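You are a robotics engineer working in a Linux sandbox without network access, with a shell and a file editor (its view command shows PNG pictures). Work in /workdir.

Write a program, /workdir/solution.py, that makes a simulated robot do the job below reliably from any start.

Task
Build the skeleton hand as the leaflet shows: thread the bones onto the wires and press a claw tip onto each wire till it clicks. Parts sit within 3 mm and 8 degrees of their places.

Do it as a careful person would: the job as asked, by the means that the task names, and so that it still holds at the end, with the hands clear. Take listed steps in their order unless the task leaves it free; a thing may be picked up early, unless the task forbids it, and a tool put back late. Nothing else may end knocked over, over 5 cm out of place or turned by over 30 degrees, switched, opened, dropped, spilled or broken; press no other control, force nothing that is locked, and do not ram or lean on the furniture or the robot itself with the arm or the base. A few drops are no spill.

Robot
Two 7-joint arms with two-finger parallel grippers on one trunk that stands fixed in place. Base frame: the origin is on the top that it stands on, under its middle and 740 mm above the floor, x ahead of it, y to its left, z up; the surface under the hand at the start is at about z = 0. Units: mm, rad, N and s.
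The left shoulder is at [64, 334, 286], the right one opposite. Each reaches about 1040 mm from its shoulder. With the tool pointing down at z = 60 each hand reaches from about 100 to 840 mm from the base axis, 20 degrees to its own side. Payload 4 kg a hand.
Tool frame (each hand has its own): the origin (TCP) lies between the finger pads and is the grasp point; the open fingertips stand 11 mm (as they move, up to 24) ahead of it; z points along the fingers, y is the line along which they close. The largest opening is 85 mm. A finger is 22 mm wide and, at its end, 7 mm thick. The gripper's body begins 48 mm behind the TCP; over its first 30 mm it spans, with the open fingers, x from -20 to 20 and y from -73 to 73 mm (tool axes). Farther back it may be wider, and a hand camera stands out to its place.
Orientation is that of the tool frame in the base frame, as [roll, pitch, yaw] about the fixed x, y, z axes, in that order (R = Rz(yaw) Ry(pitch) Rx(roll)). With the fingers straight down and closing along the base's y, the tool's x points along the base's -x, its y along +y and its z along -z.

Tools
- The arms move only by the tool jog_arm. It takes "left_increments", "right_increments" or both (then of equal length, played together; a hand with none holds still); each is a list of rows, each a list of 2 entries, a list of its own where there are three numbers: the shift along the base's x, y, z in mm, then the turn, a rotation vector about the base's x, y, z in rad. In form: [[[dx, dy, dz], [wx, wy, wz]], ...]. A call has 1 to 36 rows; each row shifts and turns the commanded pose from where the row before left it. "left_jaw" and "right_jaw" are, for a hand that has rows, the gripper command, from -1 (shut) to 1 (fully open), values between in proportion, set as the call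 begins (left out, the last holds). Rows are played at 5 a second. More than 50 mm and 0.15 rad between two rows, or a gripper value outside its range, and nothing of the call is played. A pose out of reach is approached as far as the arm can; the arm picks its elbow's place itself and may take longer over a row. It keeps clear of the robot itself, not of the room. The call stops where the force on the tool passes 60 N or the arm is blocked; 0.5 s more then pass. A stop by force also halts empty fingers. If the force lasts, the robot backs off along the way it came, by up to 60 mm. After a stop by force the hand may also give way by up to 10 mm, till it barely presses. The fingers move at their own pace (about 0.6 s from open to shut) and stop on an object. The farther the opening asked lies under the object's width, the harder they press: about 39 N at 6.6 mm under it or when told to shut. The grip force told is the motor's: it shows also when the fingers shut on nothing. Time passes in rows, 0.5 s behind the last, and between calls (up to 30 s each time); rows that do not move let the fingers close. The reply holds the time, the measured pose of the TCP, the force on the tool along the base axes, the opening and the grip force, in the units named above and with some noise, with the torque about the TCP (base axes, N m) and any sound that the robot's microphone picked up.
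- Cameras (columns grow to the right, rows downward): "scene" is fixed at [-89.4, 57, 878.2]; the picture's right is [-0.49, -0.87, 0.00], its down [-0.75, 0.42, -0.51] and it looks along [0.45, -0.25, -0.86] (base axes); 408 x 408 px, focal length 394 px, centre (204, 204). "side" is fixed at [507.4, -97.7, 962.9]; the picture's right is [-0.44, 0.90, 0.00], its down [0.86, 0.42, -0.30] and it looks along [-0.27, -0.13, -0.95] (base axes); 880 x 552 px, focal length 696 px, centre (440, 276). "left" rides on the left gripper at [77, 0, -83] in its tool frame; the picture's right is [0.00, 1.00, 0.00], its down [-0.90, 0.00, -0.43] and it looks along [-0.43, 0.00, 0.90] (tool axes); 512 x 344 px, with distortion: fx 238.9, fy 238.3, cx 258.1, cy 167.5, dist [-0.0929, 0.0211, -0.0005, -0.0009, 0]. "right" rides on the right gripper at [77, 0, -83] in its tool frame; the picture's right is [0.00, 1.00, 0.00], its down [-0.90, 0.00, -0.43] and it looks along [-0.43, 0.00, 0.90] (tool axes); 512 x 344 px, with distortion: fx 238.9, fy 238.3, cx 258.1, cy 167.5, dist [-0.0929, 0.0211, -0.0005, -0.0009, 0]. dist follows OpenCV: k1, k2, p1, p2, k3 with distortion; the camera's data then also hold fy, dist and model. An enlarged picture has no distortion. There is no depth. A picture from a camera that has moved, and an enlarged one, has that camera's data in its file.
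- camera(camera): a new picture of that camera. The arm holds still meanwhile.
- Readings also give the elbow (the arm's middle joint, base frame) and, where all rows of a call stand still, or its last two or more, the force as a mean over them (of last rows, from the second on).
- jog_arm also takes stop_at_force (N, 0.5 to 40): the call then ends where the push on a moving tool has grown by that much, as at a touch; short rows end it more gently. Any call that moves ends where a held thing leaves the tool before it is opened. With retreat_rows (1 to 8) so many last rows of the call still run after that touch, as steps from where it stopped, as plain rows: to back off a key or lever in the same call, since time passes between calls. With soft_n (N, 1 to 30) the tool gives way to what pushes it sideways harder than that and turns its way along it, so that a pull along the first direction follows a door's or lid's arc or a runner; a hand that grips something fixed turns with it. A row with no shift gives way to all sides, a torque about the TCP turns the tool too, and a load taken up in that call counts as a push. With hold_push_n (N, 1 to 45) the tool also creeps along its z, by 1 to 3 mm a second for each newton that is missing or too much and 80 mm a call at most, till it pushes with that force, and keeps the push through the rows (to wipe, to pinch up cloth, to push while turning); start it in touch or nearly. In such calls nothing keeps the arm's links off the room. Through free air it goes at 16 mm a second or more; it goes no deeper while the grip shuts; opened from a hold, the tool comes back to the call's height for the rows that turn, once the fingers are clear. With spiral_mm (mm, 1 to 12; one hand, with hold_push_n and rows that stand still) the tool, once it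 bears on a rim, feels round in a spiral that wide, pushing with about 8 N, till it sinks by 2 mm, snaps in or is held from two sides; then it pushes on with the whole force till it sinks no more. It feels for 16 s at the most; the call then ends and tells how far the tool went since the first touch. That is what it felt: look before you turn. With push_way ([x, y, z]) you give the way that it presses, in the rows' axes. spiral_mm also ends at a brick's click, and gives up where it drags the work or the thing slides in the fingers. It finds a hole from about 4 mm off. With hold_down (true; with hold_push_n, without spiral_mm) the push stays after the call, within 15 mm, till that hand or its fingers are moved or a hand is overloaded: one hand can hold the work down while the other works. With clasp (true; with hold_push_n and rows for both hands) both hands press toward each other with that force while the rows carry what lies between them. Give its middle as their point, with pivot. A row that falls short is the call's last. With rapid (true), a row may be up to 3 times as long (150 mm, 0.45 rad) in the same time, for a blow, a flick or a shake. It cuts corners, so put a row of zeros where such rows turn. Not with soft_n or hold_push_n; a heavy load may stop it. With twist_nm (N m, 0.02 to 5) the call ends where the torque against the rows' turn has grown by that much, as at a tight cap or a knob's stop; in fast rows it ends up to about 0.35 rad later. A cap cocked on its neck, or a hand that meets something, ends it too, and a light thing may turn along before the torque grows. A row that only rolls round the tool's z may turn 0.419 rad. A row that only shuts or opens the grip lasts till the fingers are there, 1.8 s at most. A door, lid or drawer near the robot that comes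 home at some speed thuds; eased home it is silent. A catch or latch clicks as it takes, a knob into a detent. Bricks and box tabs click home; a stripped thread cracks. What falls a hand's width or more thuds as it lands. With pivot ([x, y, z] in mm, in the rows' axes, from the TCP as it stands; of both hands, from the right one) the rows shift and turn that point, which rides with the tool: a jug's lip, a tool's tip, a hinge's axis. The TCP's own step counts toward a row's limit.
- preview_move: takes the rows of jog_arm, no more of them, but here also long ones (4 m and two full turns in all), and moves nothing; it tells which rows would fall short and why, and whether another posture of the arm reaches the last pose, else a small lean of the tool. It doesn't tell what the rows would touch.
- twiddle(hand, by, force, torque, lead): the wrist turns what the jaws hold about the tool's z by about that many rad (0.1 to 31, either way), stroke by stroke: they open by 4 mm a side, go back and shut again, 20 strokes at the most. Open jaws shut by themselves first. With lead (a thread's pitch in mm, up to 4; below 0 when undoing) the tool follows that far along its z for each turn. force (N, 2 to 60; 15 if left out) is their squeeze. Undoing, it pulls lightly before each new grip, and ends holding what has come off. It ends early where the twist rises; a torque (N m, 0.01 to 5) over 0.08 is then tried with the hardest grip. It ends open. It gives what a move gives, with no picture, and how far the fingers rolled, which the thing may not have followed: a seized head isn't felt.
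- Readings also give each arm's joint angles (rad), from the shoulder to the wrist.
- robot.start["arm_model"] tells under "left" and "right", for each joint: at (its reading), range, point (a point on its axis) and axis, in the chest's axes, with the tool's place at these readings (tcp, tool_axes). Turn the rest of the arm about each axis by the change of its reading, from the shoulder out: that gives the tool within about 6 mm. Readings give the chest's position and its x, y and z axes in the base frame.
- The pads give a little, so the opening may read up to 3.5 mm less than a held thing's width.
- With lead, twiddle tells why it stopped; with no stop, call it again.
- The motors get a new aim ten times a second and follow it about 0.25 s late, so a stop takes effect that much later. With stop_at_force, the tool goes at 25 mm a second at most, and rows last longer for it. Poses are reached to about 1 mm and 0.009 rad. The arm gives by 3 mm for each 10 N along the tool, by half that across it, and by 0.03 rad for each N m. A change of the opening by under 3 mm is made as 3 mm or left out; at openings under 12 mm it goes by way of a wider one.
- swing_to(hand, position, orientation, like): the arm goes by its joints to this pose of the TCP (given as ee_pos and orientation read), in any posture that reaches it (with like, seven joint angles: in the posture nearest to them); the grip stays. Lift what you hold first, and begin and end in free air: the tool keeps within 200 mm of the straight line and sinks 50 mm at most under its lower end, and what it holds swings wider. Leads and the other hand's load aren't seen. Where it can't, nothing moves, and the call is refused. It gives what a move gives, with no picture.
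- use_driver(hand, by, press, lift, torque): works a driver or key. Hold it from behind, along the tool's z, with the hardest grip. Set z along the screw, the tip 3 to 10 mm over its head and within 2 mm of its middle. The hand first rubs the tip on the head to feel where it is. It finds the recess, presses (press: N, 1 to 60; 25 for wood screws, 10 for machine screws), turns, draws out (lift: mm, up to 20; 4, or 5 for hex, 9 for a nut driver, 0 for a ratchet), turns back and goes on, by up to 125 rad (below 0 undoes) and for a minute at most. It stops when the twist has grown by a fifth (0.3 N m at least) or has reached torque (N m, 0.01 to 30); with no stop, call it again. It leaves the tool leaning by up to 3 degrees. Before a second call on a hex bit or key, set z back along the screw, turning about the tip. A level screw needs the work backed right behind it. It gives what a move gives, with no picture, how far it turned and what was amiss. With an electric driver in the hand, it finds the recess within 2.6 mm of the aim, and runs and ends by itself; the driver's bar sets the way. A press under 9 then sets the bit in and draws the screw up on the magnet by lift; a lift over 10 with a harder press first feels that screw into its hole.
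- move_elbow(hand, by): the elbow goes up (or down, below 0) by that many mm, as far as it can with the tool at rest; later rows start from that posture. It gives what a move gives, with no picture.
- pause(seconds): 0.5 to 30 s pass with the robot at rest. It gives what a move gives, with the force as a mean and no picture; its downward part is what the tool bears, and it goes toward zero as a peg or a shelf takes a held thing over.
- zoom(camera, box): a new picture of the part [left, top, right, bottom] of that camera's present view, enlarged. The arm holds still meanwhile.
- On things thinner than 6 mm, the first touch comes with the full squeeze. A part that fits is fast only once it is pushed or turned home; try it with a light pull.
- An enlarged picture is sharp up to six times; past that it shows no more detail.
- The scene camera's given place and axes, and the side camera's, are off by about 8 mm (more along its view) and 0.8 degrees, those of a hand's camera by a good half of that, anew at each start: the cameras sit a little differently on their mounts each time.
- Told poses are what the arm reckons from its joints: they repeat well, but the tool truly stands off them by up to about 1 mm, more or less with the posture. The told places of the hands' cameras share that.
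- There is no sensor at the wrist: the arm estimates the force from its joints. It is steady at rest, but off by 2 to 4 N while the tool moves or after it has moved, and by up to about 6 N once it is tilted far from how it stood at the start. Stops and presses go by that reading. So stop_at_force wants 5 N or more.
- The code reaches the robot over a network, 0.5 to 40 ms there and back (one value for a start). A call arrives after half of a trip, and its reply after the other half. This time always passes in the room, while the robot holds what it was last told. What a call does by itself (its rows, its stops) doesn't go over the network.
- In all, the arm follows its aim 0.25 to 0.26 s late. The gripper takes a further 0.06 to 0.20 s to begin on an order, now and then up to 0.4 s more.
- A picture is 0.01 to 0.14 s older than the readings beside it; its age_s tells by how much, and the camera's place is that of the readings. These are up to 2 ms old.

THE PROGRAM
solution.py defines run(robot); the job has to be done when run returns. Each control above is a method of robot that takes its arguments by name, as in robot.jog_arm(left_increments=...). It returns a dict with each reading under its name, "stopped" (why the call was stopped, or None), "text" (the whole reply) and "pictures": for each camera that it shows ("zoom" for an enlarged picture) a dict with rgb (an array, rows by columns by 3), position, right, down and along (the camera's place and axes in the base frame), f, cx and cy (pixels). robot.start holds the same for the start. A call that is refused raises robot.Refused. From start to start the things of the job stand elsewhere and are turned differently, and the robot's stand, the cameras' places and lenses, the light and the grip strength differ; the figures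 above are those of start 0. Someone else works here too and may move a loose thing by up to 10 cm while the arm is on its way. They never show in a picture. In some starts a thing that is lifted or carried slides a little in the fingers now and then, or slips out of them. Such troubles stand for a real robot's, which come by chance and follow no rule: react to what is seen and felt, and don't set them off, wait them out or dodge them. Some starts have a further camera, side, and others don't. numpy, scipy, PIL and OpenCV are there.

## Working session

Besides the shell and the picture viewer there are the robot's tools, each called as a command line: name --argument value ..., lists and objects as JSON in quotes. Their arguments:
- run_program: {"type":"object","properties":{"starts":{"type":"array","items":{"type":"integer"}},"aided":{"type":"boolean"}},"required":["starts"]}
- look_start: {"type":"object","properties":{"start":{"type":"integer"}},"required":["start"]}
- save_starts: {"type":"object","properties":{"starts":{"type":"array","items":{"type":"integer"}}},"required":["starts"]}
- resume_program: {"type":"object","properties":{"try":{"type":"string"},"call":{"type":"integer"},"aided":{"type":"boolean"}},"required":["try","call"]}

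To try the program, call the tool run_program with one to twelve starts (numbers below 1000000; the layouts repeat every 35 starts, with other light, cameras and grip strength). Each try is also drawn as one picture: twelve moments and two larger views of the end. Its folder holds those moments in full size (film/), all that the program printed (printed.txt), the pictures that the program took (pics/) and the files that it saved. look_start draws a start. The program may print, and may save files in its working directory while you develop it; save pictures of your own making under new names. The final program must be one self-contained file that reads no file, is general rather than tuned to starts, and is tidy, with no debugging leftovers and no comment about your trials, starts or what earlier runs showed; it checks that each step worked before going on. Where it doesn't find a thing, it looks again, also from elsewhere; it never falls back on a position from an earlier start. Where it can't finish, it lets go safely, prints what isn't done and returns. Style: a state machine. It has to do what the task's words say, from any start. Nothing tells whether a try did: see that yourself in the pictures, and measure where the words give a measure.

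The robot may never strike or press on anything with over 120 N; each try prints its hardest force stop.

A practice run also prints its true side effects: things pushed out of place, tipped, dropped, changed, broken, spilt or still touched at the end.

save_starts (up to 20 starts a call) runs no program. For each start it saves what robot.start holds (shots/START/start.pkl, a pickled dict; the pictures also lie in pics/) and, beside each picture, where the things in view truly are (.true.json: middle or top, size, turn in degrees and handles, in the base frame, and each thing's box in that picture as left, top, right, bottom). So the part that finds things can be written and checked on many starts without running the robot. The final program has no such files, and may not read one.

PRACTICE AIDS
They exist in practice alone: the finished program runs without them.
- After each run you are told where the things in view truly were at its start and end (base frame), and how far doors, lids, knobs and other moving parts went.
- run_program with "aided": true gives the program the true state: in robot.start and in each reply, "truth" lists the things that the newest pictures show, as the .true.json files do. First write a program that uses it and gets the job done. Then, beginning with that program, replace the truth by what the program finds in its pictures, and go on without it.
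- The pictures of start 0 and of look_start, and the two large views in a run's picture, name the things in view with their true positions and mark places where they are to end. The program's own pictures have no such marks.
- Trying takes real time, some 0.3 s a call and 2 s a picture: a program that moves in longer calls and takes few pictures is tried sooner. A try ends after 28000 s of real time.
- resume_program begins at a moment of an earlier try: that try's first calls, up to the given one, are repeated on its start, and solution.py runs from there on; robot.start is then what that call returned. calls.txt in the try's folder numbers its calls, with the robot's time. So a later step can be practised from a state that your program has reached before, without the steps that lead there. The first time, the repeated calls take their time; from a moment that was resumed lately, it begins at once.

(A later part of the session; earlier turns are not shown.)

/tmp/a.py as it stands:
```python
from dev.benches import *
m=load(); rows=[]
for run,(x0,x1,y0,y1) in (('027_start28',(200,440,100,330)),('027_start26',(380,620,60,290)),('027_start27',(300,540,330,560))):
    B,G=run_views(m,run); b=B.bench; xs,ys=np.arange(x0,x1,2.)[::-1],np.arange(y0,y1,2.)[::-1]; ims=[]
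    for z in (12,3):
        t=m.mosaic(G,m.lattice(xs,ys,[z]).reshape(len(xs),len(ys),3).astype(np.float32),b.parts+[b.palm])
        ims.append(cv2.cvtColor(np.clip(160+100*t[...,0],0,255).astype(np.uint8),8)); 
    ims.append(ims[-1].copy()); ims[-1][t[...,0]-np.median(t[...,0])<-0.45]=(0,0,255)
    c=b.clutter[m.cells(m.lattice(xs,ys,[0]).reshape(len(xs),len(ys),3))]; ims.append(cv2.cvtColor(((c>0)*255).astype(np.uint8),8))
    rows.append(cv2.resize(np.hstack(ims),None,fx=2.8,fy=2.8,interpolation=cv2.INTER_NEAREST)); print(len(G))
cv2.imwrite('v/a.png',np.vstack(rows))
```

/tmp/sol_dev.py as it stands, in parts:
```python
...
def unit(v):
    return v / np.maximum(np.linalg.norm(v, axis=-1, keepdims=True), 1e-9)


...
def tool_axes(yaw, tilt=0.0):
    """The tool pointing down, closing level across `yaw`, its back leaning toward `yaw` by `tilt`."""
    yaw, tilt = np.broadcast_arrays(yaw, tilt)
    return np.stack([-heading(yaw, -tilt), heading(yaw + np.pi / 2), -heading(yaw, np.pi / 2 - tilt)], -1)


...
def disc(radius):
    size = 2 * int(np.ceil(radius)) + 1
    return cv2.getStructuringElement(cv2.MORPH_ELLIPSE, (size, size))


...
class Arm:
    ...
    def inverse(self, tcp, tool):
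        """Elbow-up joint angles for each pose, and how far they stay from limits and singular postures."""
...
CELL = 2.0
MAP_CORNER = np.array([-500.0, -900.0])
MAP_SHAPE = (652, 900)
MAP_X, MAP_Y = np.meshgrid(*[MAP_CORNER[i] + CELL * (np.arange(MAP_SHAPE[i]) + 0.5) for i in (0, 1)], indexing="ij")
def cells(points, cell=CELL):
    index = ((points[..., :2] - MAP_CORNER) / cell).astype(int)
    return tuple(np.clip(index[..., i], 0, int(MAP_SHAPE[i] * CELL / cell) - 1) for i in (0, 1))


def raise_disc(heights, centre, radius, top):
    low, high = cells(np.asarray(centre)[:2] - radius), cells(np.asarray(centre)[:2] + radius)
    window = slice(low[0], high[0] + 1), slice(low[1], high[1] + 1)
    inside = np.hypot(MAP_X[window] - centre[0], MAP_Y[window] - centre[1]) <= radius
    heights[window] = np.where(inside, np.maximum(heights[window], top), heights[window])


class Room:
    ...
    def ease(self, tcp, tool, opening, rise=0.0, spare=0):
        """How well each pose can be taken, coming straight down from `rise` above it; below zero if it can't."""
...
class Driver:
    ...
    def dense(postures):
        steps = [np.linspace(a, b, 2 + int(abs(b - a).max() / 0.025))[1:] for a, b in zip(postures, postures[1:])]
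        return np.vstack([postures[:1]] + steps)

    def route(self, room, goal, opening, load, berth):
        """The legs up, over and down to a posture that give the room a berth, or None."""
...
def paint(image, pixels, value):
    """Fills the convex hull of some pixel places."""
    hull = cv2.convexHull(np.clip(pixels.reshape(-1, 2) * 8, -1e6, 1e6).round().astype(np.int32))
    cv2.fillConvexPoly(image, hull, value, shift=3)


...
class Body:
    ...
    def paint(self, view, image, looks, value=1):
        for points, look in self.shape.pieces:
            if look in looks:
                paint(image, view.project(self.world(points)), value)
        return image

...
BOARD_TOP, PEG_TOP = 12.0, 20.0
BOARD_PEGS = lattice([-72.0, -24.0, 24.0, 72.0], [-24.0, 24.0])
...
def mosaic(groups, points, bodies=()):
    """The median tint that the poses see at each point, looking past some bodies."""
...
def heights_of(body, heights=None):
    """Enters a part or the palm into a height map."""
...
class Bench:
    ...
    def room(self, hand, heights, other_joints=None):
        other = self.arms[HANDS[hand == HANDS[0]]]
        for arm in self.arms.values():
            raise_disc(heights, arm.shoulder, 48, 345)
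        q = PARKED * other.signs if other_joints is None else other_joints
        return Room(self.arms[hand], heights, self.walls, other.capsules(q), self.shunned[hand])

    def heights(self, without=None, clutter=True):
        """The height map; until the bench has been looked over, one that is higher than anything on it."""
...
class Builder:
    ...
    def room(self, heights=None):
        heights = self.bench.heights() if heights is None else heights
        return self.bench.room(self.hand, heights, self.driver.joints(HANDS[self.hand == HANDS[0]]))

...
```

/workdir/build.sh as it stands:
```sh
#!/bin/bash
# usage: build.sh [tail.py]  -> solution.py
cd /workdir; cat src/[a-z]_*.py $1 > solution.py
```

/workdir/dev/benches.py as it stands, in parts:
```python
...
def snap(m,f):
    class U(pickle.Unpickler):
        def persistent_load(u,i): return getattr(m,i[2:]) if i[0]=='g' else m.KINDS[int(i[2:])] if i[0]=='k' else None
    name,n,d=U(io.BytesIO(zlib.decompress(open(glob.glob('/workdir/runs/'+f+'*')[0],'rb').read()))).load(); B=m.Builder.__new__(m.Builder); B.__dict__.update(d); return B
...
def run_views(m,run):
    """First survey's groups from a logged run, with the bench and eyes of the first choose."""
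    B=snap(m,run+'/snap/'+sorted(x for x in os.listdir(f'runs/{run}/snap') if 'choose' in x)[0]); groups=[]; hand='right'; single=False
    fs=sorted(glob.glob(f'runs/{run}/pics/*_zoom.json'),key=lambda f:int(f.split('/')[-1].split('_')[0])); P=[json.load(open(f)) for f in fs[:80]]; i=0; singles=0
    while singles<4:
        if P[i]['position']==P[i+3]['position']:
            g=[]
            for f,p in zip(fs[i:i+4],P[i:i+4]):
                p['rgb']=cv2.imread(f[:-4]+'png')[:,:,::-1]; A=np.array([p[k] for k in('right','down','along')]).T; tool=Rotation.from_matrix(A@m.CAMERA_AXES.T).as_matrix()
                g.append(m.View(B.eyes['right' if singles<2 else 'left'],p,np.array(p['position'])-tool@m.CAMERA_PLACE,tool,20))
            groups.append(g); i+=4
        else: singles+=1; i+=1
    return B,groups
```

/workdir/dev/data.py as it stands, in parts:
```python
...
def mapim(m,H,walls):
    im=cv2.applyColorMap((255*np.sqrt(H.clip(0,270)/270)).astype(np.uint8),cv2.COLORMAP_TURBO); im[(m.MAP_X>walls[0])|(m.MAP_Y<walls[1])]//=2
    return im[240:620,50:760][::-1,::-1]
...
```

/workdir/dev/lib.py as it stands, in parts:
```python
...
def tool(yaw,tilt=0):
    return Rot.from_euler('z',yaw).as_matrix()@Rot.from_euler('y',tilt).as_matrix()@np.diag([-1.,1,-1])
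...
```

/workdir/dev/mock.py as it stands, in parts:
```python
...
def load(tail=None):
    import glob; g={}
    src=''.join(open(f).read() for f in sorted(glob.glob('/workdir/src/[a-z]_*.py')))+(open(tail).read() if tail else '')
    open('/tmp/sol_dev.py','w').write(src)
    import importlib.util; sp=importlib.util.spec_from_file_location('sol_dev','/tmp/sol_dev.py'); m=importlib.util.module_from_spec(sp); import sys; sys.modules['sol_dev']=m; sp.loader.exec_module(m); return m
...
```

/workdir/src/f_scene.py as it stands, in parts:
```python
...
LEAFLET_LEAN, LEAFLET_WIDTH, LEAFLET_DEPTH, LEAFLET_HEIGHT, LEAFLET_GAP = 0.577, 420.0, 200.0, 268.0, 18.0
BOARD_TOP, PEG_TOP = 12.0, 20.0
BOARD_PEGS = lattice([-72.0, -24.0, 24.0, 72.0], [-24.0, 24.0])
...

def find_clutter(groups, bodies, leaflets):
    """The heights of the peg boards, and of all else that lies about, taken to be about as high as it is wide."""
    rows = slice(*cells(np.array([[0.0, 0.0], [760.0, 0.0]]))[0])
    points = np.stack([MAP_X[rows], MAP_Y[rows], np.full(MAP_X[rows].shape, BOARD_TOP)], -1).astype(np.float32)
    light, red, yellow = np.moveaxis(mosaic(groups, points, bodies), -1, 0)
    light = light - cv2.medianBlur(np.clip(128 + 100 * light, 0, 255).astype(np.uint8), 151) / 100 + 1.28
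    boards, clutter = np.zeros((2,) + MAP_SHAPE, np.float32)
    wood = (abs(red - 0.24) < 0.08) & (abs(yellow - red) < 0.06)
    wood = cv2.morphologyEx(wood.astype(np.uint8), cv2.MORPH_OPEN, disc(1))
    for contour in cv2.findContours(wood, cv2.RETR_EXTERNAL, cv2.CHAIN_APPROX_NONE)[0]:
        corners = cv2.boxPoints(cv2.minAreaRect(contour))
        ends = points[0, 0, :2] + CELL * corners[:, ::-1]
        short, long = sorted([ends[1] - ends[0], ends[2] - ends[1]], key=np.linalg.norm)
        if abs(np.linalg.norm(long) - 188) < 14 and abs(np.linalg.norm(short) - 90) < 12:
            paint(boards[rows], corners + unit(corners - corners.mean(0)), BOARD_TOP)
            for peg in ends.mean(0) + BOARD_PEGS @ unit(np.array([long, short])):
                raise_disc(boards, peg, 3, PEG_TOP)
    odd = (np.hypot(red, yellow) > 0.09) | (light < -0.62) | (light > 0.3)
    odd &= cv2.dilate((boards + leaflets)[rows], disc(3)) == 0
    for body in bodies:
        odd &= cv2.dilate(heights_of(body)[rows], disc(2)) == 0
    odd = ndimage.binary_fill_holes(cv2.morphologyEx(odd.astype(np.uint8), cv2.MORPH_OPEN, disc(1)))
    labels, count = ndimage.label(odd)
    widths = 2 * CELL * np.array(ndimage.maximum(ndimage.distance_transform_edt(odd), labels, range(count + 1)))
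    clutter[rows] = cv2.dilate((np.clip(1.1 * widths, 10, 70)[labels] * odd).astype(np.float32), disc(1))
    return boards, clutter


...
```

View /workdir/v/a.png

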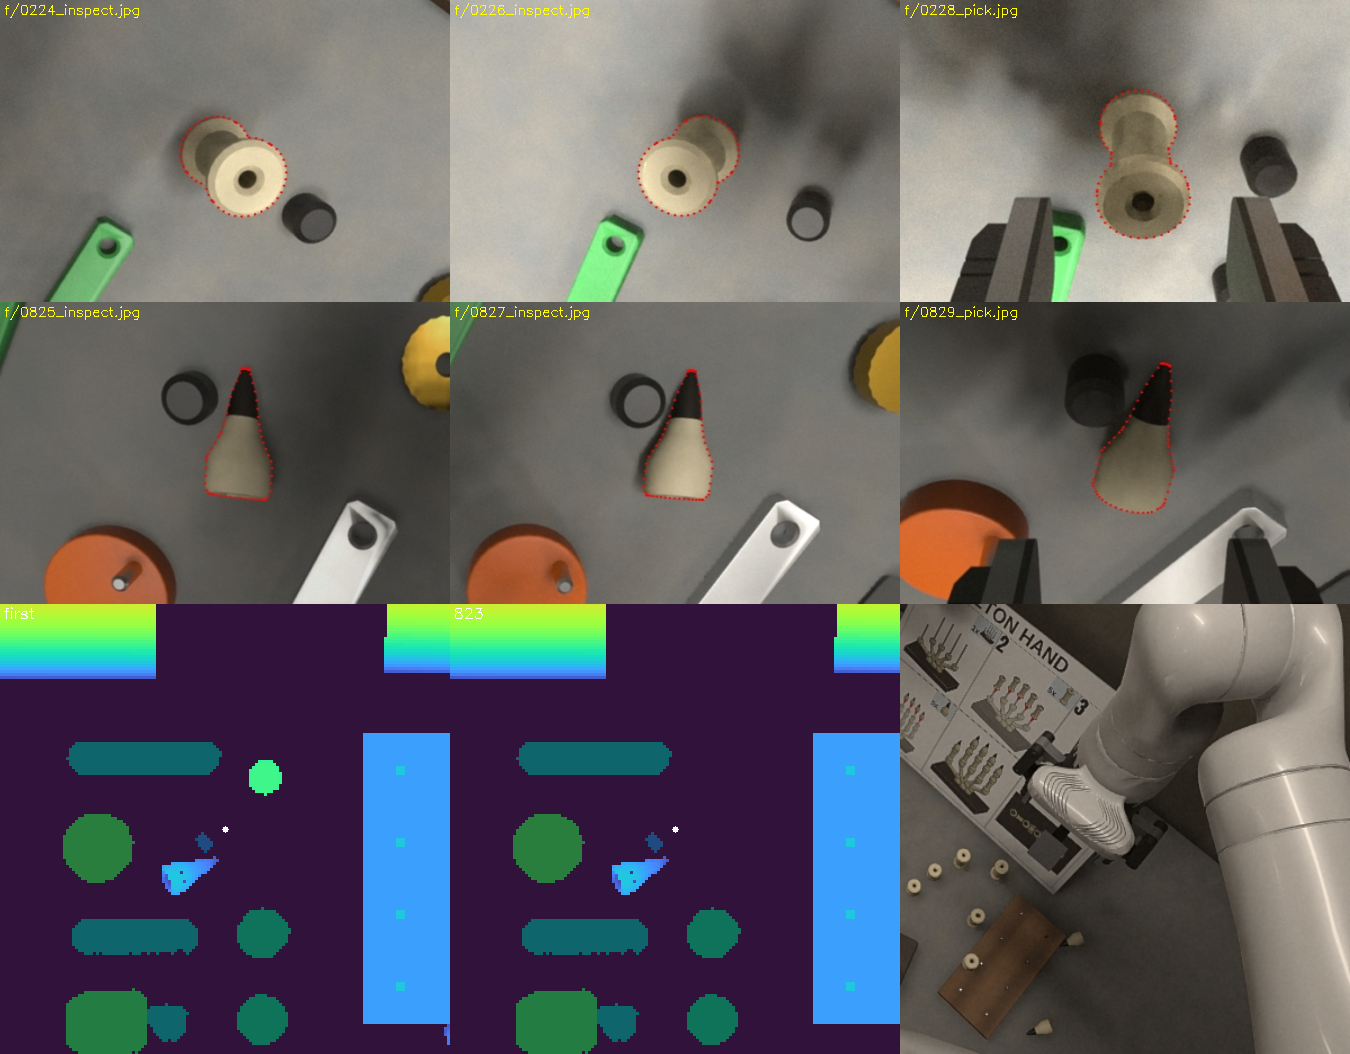

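```bash
cd /workdir && sed -i "s/if P\[i\]\['position'\]==P\[i+3\]\['position'\]:/if np.allclose(P[i]['position'],P[i+3]['position'],atol=1.5) and P[i]['f']<600:/" dev/benches.py && ./py /tmp/a.py
```

```text
16
16
16
```

View /workdir/v/a.png

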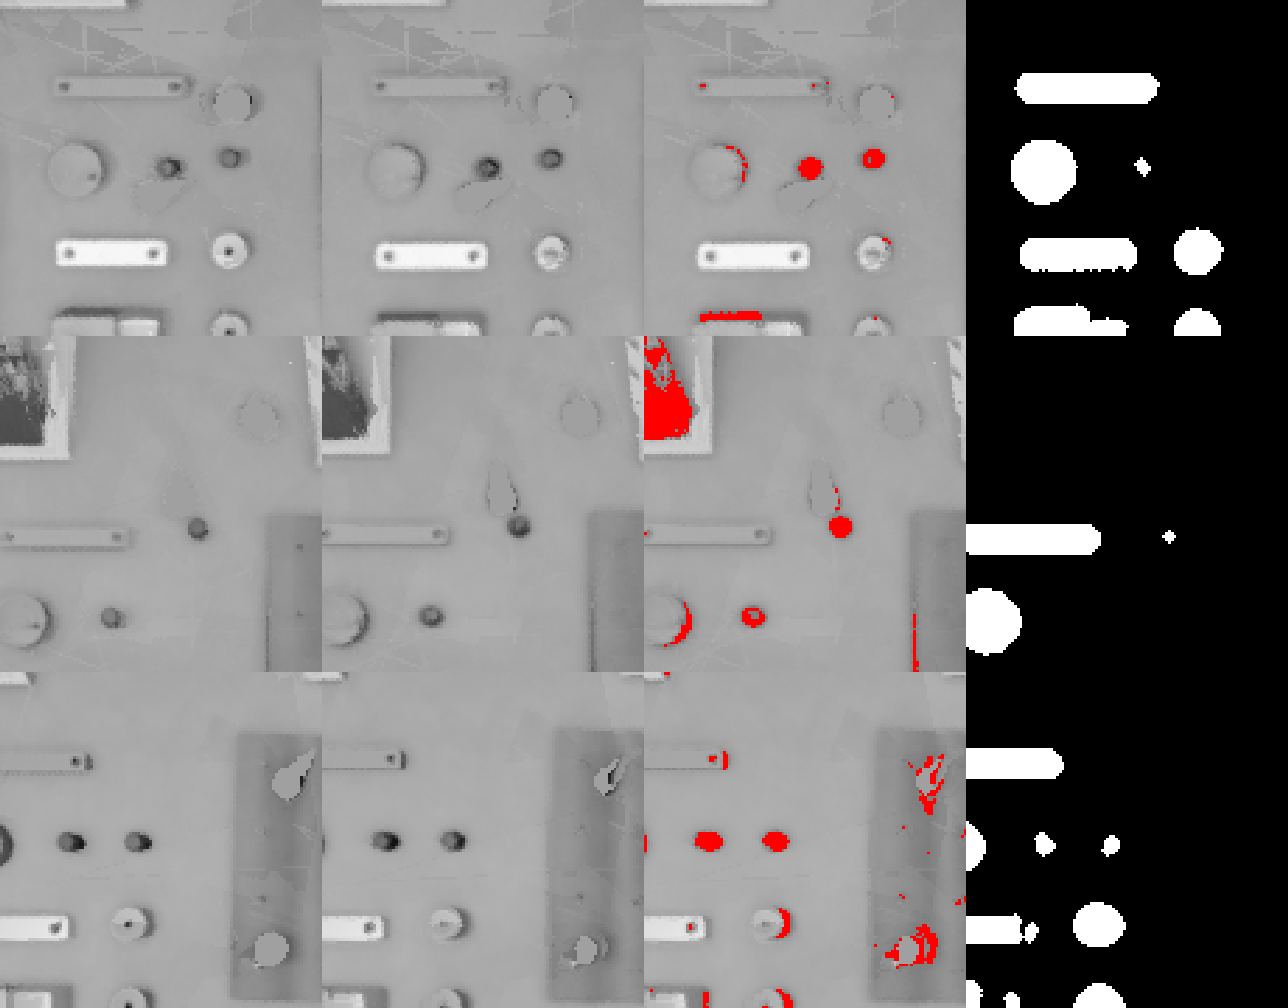

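```bash
cd /workdir && cat > /tmp/e.py <<'E'
from dev.ed import ed
ed('f','''def find_clutter(groups, bodies, leaflets):
    """The heights of the peg boards, and of all else that lies about, taken to be about as high as it is wide."""
    rows = slice(*cells(np.array([[0.0, 0.0], [760.0, 0.0]]))[0])
    points = np.stack([MAP_X[rows], MAP_Y[rows], np.full(MAP_X[rows].shape, BOARD_TOP)], -1).astype(np.float32)
    light, red, yellow = np.moveaxis(mosaic(groups, points, bodies), -1, 0)
    light = light - cv2.medianBlur(np.clip(128 + 100 * light, 0, 255).astype(np.uint8), 151) / 100 + 1.28
    boards, clutter = np.zeros((2,) + MAP_SHAPE, np.float32)
    wood = (abs(red - 0.24) < 0.08) & (abs(yellow - red) < 0.06)
    wood = cv2.morphologyEx(wood.astype(np.uint8), cv2.MORPH_OPEN, disc(1))
    for contour in cv2.findContours(wood, cv2.RETR_EXTERNAL, cv2.CHAIN_APPROX_NONE)[0]:
        corners = cv2.boxPoints(cv2.minAreaRect(contour))
        ends = points[0, 0, :2] + CELL * corners[:, ::-1]
        short, long = sorted([ends[1] - ends[0], ends[2] - ends[1]], key=np.linalg.norm)
        if abs(np.linalg.norm(long) - 188) < 14 and abs(np.linalg.norm(short) - 90) < 12:
            paint(boards[rows], corners + unit(corners - corners.mean(0)), BOARD_TOP)
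            for peg in ends.mean(0) + BOARD_PEGS @ unit(np.array([long, short])):
                raise_disc(boards, peg, 3, PEG_TOP)
    odd = (np.hypot(red, yellow) > 0.09) | (light < -0.62) | (light > 0.3)
    odd &= cv2.dilate((boards + leaflets)[rows], disc(3)) == 0
    for body in bodies:
        odd &= cv2.dilate(heights_of(body)[rows], disc(2)) == 0
    odd = ndimage.binary_fill_holes(cv2.morphologyEx(odd.astype(np.uint8), cv2.MORPH_OPEN, disc(1)))
    labels, count = ndimage.label(odd)
    widths = 2 * CELL * np.array(ndimage.maximum(ndimage.distance_transform_edt(odd), labels, range(count + 1)))
    clutter[rows] = cv2.dilate((np.clip(1.1 * widths, 10, 70)[labels] * odd).astype(np.float32), disc(1))
    return boards, clutter
''','''def plan_view(groups, height, bodies):
    """The tints of the map's cells at a height, with the brightness taken against its surroundings."""
    rows = slice(*cells(np.array([[0.0, 0.0], [760.0, 0.0]]))[0])
    points = np.stack([MAP_X[rows], MAP_Y[rows], np.full(MAP_X[rows].shape, height)], -1).astype(np.float32)
    tint = np.zeros((3,) + MAP_SHAPE, np.float32)
    tint[:, rows] = np.moveaxis(mosaic(groups, points, bodies), -1, 0)
    tint[0, rows] -= cv2.medianBlur(np.clip(128 + 100 * tint[0, rows], 0, 255).astype(np.uint8), 151) / 100 - 1.28
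    return tint


def opened(mask, radius):
    return cv2.morphologyEx(mask.astype(np.uint8), cv2.MORPH_OPEN, disc(radius))


def find_boards(wood):
    """The heights of the peg boards, from the cells that look like wood."""
    boards = np.zeros(MAP_SHAPE, np.float32)
    for contour in cv2.findContours(opened(wood, 1), cv2.RETR_EXTERNAL, cv2.CHAIN_APPROX_NONE)[0]:
        corners = cv2.boxPoints(cv2.minAreaRect(contour))
        ends = MAP_CORNER + CELL * (corners[:, ::-1] + 0.5)
        short, long = sorted([ends[1] - ends[0], ends[2] - ends[1]], key=np.linalg.norm)
        if abs(np.linalg.norm(long) - 188) < 14 and abs(np.linalg.norm(short) - 90) < 12:
            paint(boards, corners + unit(corners - corners.mean(0)), BOARD_TOP)
            for peg in ends.mean(0) + BOARD_PEGS @ unit(np.array([long, short])):
                raise_disc(boards, peg, 3, PEG_TOP)
    return boards


def find_clutter(groups, bodies, leaflets):
    """The heights of the peg boards, and of all else that lies about, taken to be about as high as it is wide."""
    light, red, yellow = plan_view(groups, BOARD_TOP, bodies)
    boards = find_boards((abs(red - 0.24) < 0.08) & (abs(yellow - red) < 0.06))
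    taken = np.max([heights_of(body) for body in bodies], axis=0)
    free = cv2.dilate(boards + leaflets, disc(3)) == 0
    odd = (np.hypot(red, yellow) > 0.09) | (light < -0.62) | (light > 0.3)
    odd = ndimage.binary_fill_holes(opened(odd & free & (cv2.dilate(taken, disc(2)) == 0), 1))
    labels, count = ndimage.label(odd)
    widths = 2 * CELL * np.array(ndimage.maximum(ndimage.distance_transform_edt(odd), labels, range(count + 1)))
    clutter = cv2.dilate((np.clip(1.1 * widths, 10, 70)[labels] * odd).astype(np.float32), disc(1))
    dark = opened(ndimage.binary_fill_holes(plan_view(groups, 3.0, bodies)[0] < -0.42) & free & (taken == 0), 2)
    return boards, np.maximum(clutter, dark * np.float32(DARK_THINGS_TOP))
''','BOARD_TOP, PEG_TOP = 12.0, 20.0','BOARD_TOP, PEG_TOP, DARK_THINGS_TOP = 12.0, 20.0, 15.0')
E
./py /tmp/e.py && ./build.sh && cat > /tmp/a.py <<'E'
from dev.benches import *
m=load(); ims=[]
for run in sys.argv[1:]:
    B,G=run_views(m,run); b=B.bench; t=time.time(); bo,cl=m.find_clutter(G,b.parts+[b.palm],b.leaflets)
    im=mapim(m,b.heights(),b.walls).copy(); new=((cl>0)&(b.clutter==0))[240:620,50:760][::-1,::-1]; im[new]=(255,255,255); cv2.putText(im,run,(3,14),0,.5,(255,255,255))
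    print(run,(bo!=b.boards).sum(),new.sum(),round(time.time()-t,1)); ims.append(im[60:,:660])
    pickle.dump((bo,cl),open(f'/tmp/cl_{run}.pkl','wb'))
cv2.imwrite('v/a.png',np.vstack([np.hstack(ims[i:i+2]) for i in range(0,len(ims),2)]))
E
./py /tmp/a.py 027_start{16,19,20,21,26,27,28,29}
```

```text
027_start16 1 3976 4.6
027_start19 228 4158 4.6
027_start20 0 3616 4.5
027_start21 40 3494 4.5
027_start26 16 4965 4.4
027_start27 0 1064 4.6
027_start28 0 3118 4.3
027_start29 0 4644 4.3
```

View /workdir/v/a.png

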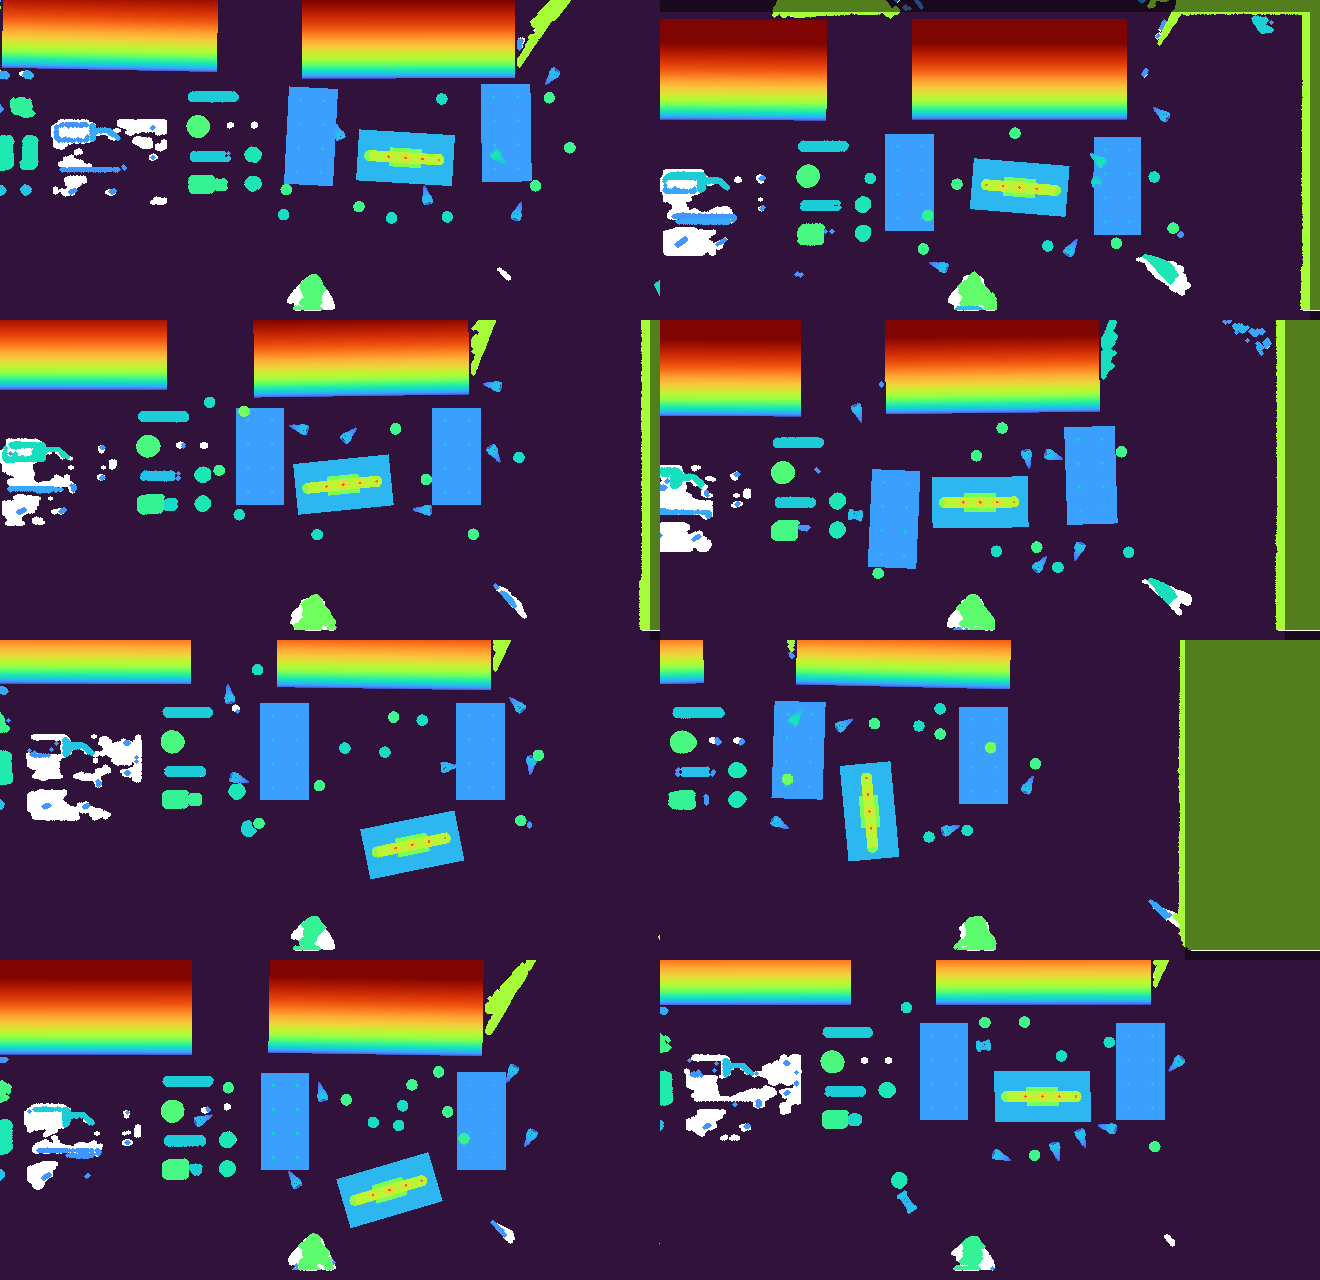

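```bash
cd /workdir && cat > /tmp/a.py <<'E'
from dev.benches import *
m=load(); ims=[]
for run in sys.argv[1:]:
    f=f'/tmp/pv_{run}.pkl'
    if not os.path.exists(f):
        B,G=run_views(m,run); b=B.bench; bodies=b.parts+[b.palm]
        t=m.plan_view(G,12.,bodies); lo=m.plan_view(G,3.,bodies)[0]
        pickle.dump((t,lo,np.max([m.heights_of(x) for x in bodies],0),b.boards,b.leaflets),open(f,'wb'))
    t,lo,taken,bo,lf=pickle.load(open(f,'rb'))
    green=(t[1]<-0.3)&(m.MAP_X>250)&(m.MAP_X<600)&(lf==0); green=m.opened(green,2); lab,n=m.ndimage.label(green); k=np.argmax(np.bincount(lab.ravel())[1:])+1
    i,j=np.round(m.ndimage.center_of_mass(lab==k)).astype(int); W=lo[i-50:i-10,j-55:j+5][::-1,::-1]
    im=cv2.cvtColor(np.clip(200+200*W,0,255).astype(np.uint8),8); im2=im.copy(); im2[W<-0.28]=(0,200,255); im2[W<-0.42]=(0,0,255)
    im=cv2.resize(np.hstack([im,im2]),None,fx=3,fy=3,interpolation=0); cv2.putText(im,run,(3,14),0,.5,(0,0,0)); ims.append(im)
while len(ims)%4: ims.append(ims[0]*0)
cv2.imwrite('v/a.png',np.vstack([np.hstack(ims[i:i+4]) for i in range(0,len(ims),4)]))
E
./py /tmp/a.py 027_start{16,19,20,21,22,23,24,26,27,28,29,30} 026_start{2,4,5,6,8,12,13,14,15,17,18}
```

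```text
(no output)
```

View /workdir/v/a.png

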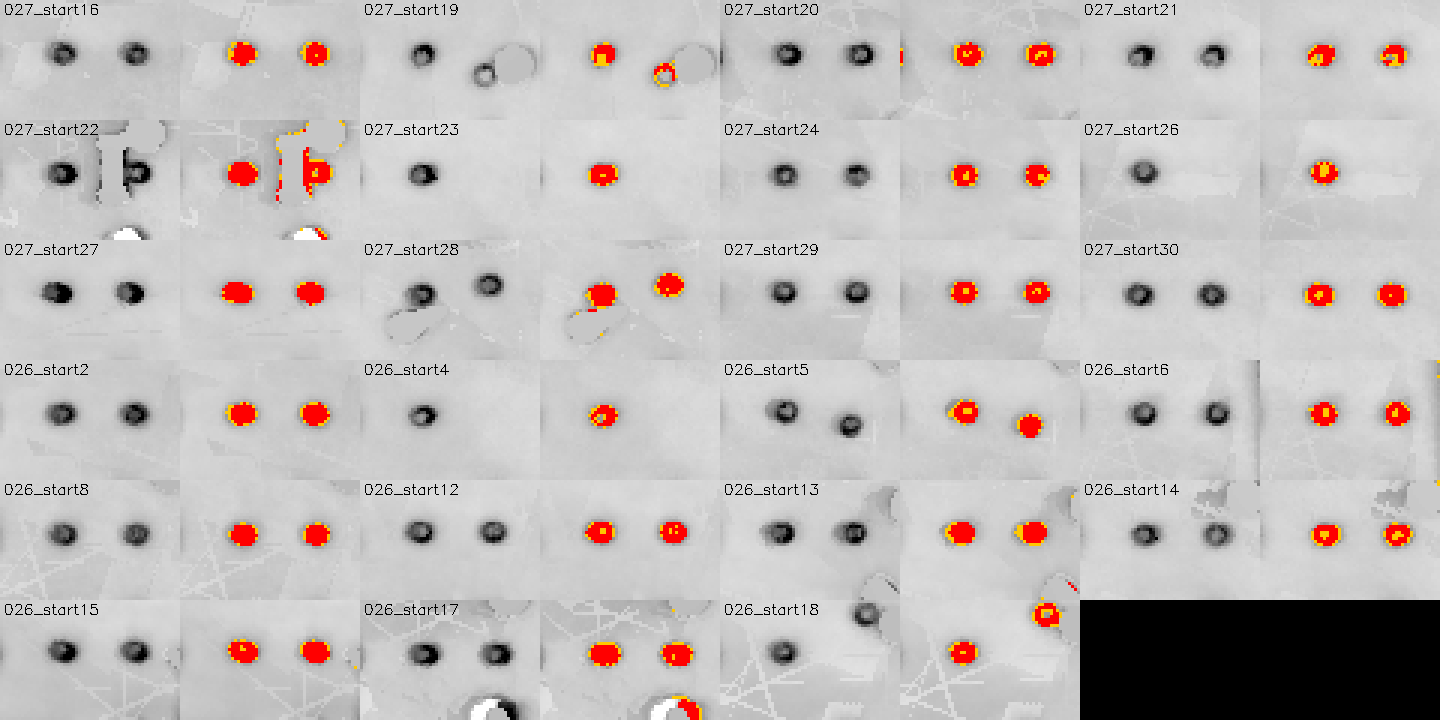

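```bash
cd /workdir && cat > /tmp/e.py <<'E'
from dev.ed import ed
ed('f','''def plan_view(groups, height, bodies):
    """The tints of the map's cells at a height, with the brightness taken against its surroundings."""''',
'''def plan_view(groups, height, bodies, window):
    """The tints of the map's cells at a height, with the brightness taken against a window of cells round each."""''',
'astype(np.uint8), 151) / 100 - 1.28','astype(np.uint8), window) / 100 - 1.28',
'plan_view(groups, BOARD_TOP, bodies)','plan_view(groups, BOARD_TOP, bodies, 151)',
'''    dark = opened(ndimage.binary_fill_holes(plan_view(groups, 3.0, bodies)[0] < -0.42) & free & (taken == 0), 2)
    return boards, np.maximum(clutter, dark * np.float32(DARK_THINGS_TOP))
''','''    dark = (plan_view(groups, 3.0, bodies, 31)[0] < -0.25) & free & (taken == 0)
    dark = opened(ndimage.binary_fill_holes(ndimage.binary_closing(dark)) & (taken == 0), 2)
    return boards, np.maximum(clutter, cv2.erode(dark, disc(1)) * np.float32(DARK_THINGS_TOP))
''')
ed('c','''            for azimuth in (0.4, -0.4, 0.9, -0.9, 0.0):
                home = np.array([azimuth, 0.05, 0, 1.65, 0, 1.4]) * arm.signs[:6]
                over = self.dense([up[-1], np.r_[home, up[-1, 6]], np.r_[home, down[-1, 6]], down[-1]])
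''','''            for waypoint in WAYPOINTS * arm.signs[:6]:
                over = self.dense([up[-1], np.r_[waypoint, up[-1, 6]], np.r_[waypoint, down[-1, 6]], down[-1]])
''','''STILL = [[''','''WAYPOINTS = np.array([(azimuth, shoulder, 0, elbow, 0, wrist)
                      for shoulder, elbow, wrist in ((0.05, 1.65, 1.4), (-0.25, 1.55, 1.75), (-0.1, 0.7, 0.9))
                      for azimuth in (0.4, -0.4, 0.9, -0.9, 0.0, -1.3, 1.3)])
STILL = [[''')
E
./py /tmp/e.py && ./build.sh && cat > /tmp/b.py <<'E'
from dev.benches import *
m=load(); rng=np.random.default_rng(0)
for run in sys.argv[1:]:
  B=snap(m,run+'/snap/'+sorted(x for x in os.listdir(f'runs/{run}/snap') if 'choose' in x)[10]); b=B.bench; B.driver.state=dict(B.driver.state)
  for h in m.HANDS:
    arm=B.driver.arms[h]; room=b.room(h,b.heights()); n=1500
    tcp=np.c_[rng.uniform(100,560,n),rng.uniform(-600,350,n),rng.choice([72,130,220],n)]; tool=m.tool_axes(rng.uniform(-3.14,3.14,n),rng.choice([0,0,.35,-.35,-.7,.96],n))
    ok=np.flatnonzero(room.ease(tcp,tool,34,0,6)>0.03)[:30]; Q=arm.inverse(tcp[ok],tool[ok])[0]; res=[]
    W=m.WAYPOINTS; t=time.time()
    for i,q in enumerate(Q):
        r=[]
        for a,c in ((m.PARKED*arm.signs,q),(Q[i-1],q)):
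            B.driver.state[h+'_joint angles']=a
            m.WAYPOINTS=W[:5]; old=B.driver.route(room,c,34,None,2) is not None; m.WAYPOINTS=W
            new=old or B.driver.route(room,c,34,None,2) is not None; r+=[old,new]
            if not new: print('     fail',a*arm.signs,c*arm.signs,tcp[ok[i]])
        res.append(r)
    print(run,b.walls,h,len(Q),'fails park old/new, pair old/new',len(Q)-np.sum(res,0),round(time.time()-t))
E
./py /tmp/b.py 027_start19 027_start21 027_start27
```

```text
027_start19 (np.float64(595.0), np.float64(-680.0)) right 30 fails park old/new, pair old/new [0 0 0 0] 3
027_start19 (np.float64(595.0), np.float64(-680.0)) left 30 fails park old/new, pair old/new [4 0 0 0] 5
027_start21 (np.float64(640.0), np.float64(-630.0)) right 30 fails park old/new, pair old/new [0 0 0 0] 1
027_start21 (np.float64(640.0), np.float64(-630.0)) left 30 fails park old/new, pair old/new [2 0 0 0] 3
027_start27 (np.float64(740.0), np.float64(-430.0)) right 30 fails park old/new, pair old/new [0 0 0 0] 1
027_start27 (np.float64(740.0), np.float64(-430.0)) left 30 fails park old/new, pair old/new [0 0 0 0] 1
```

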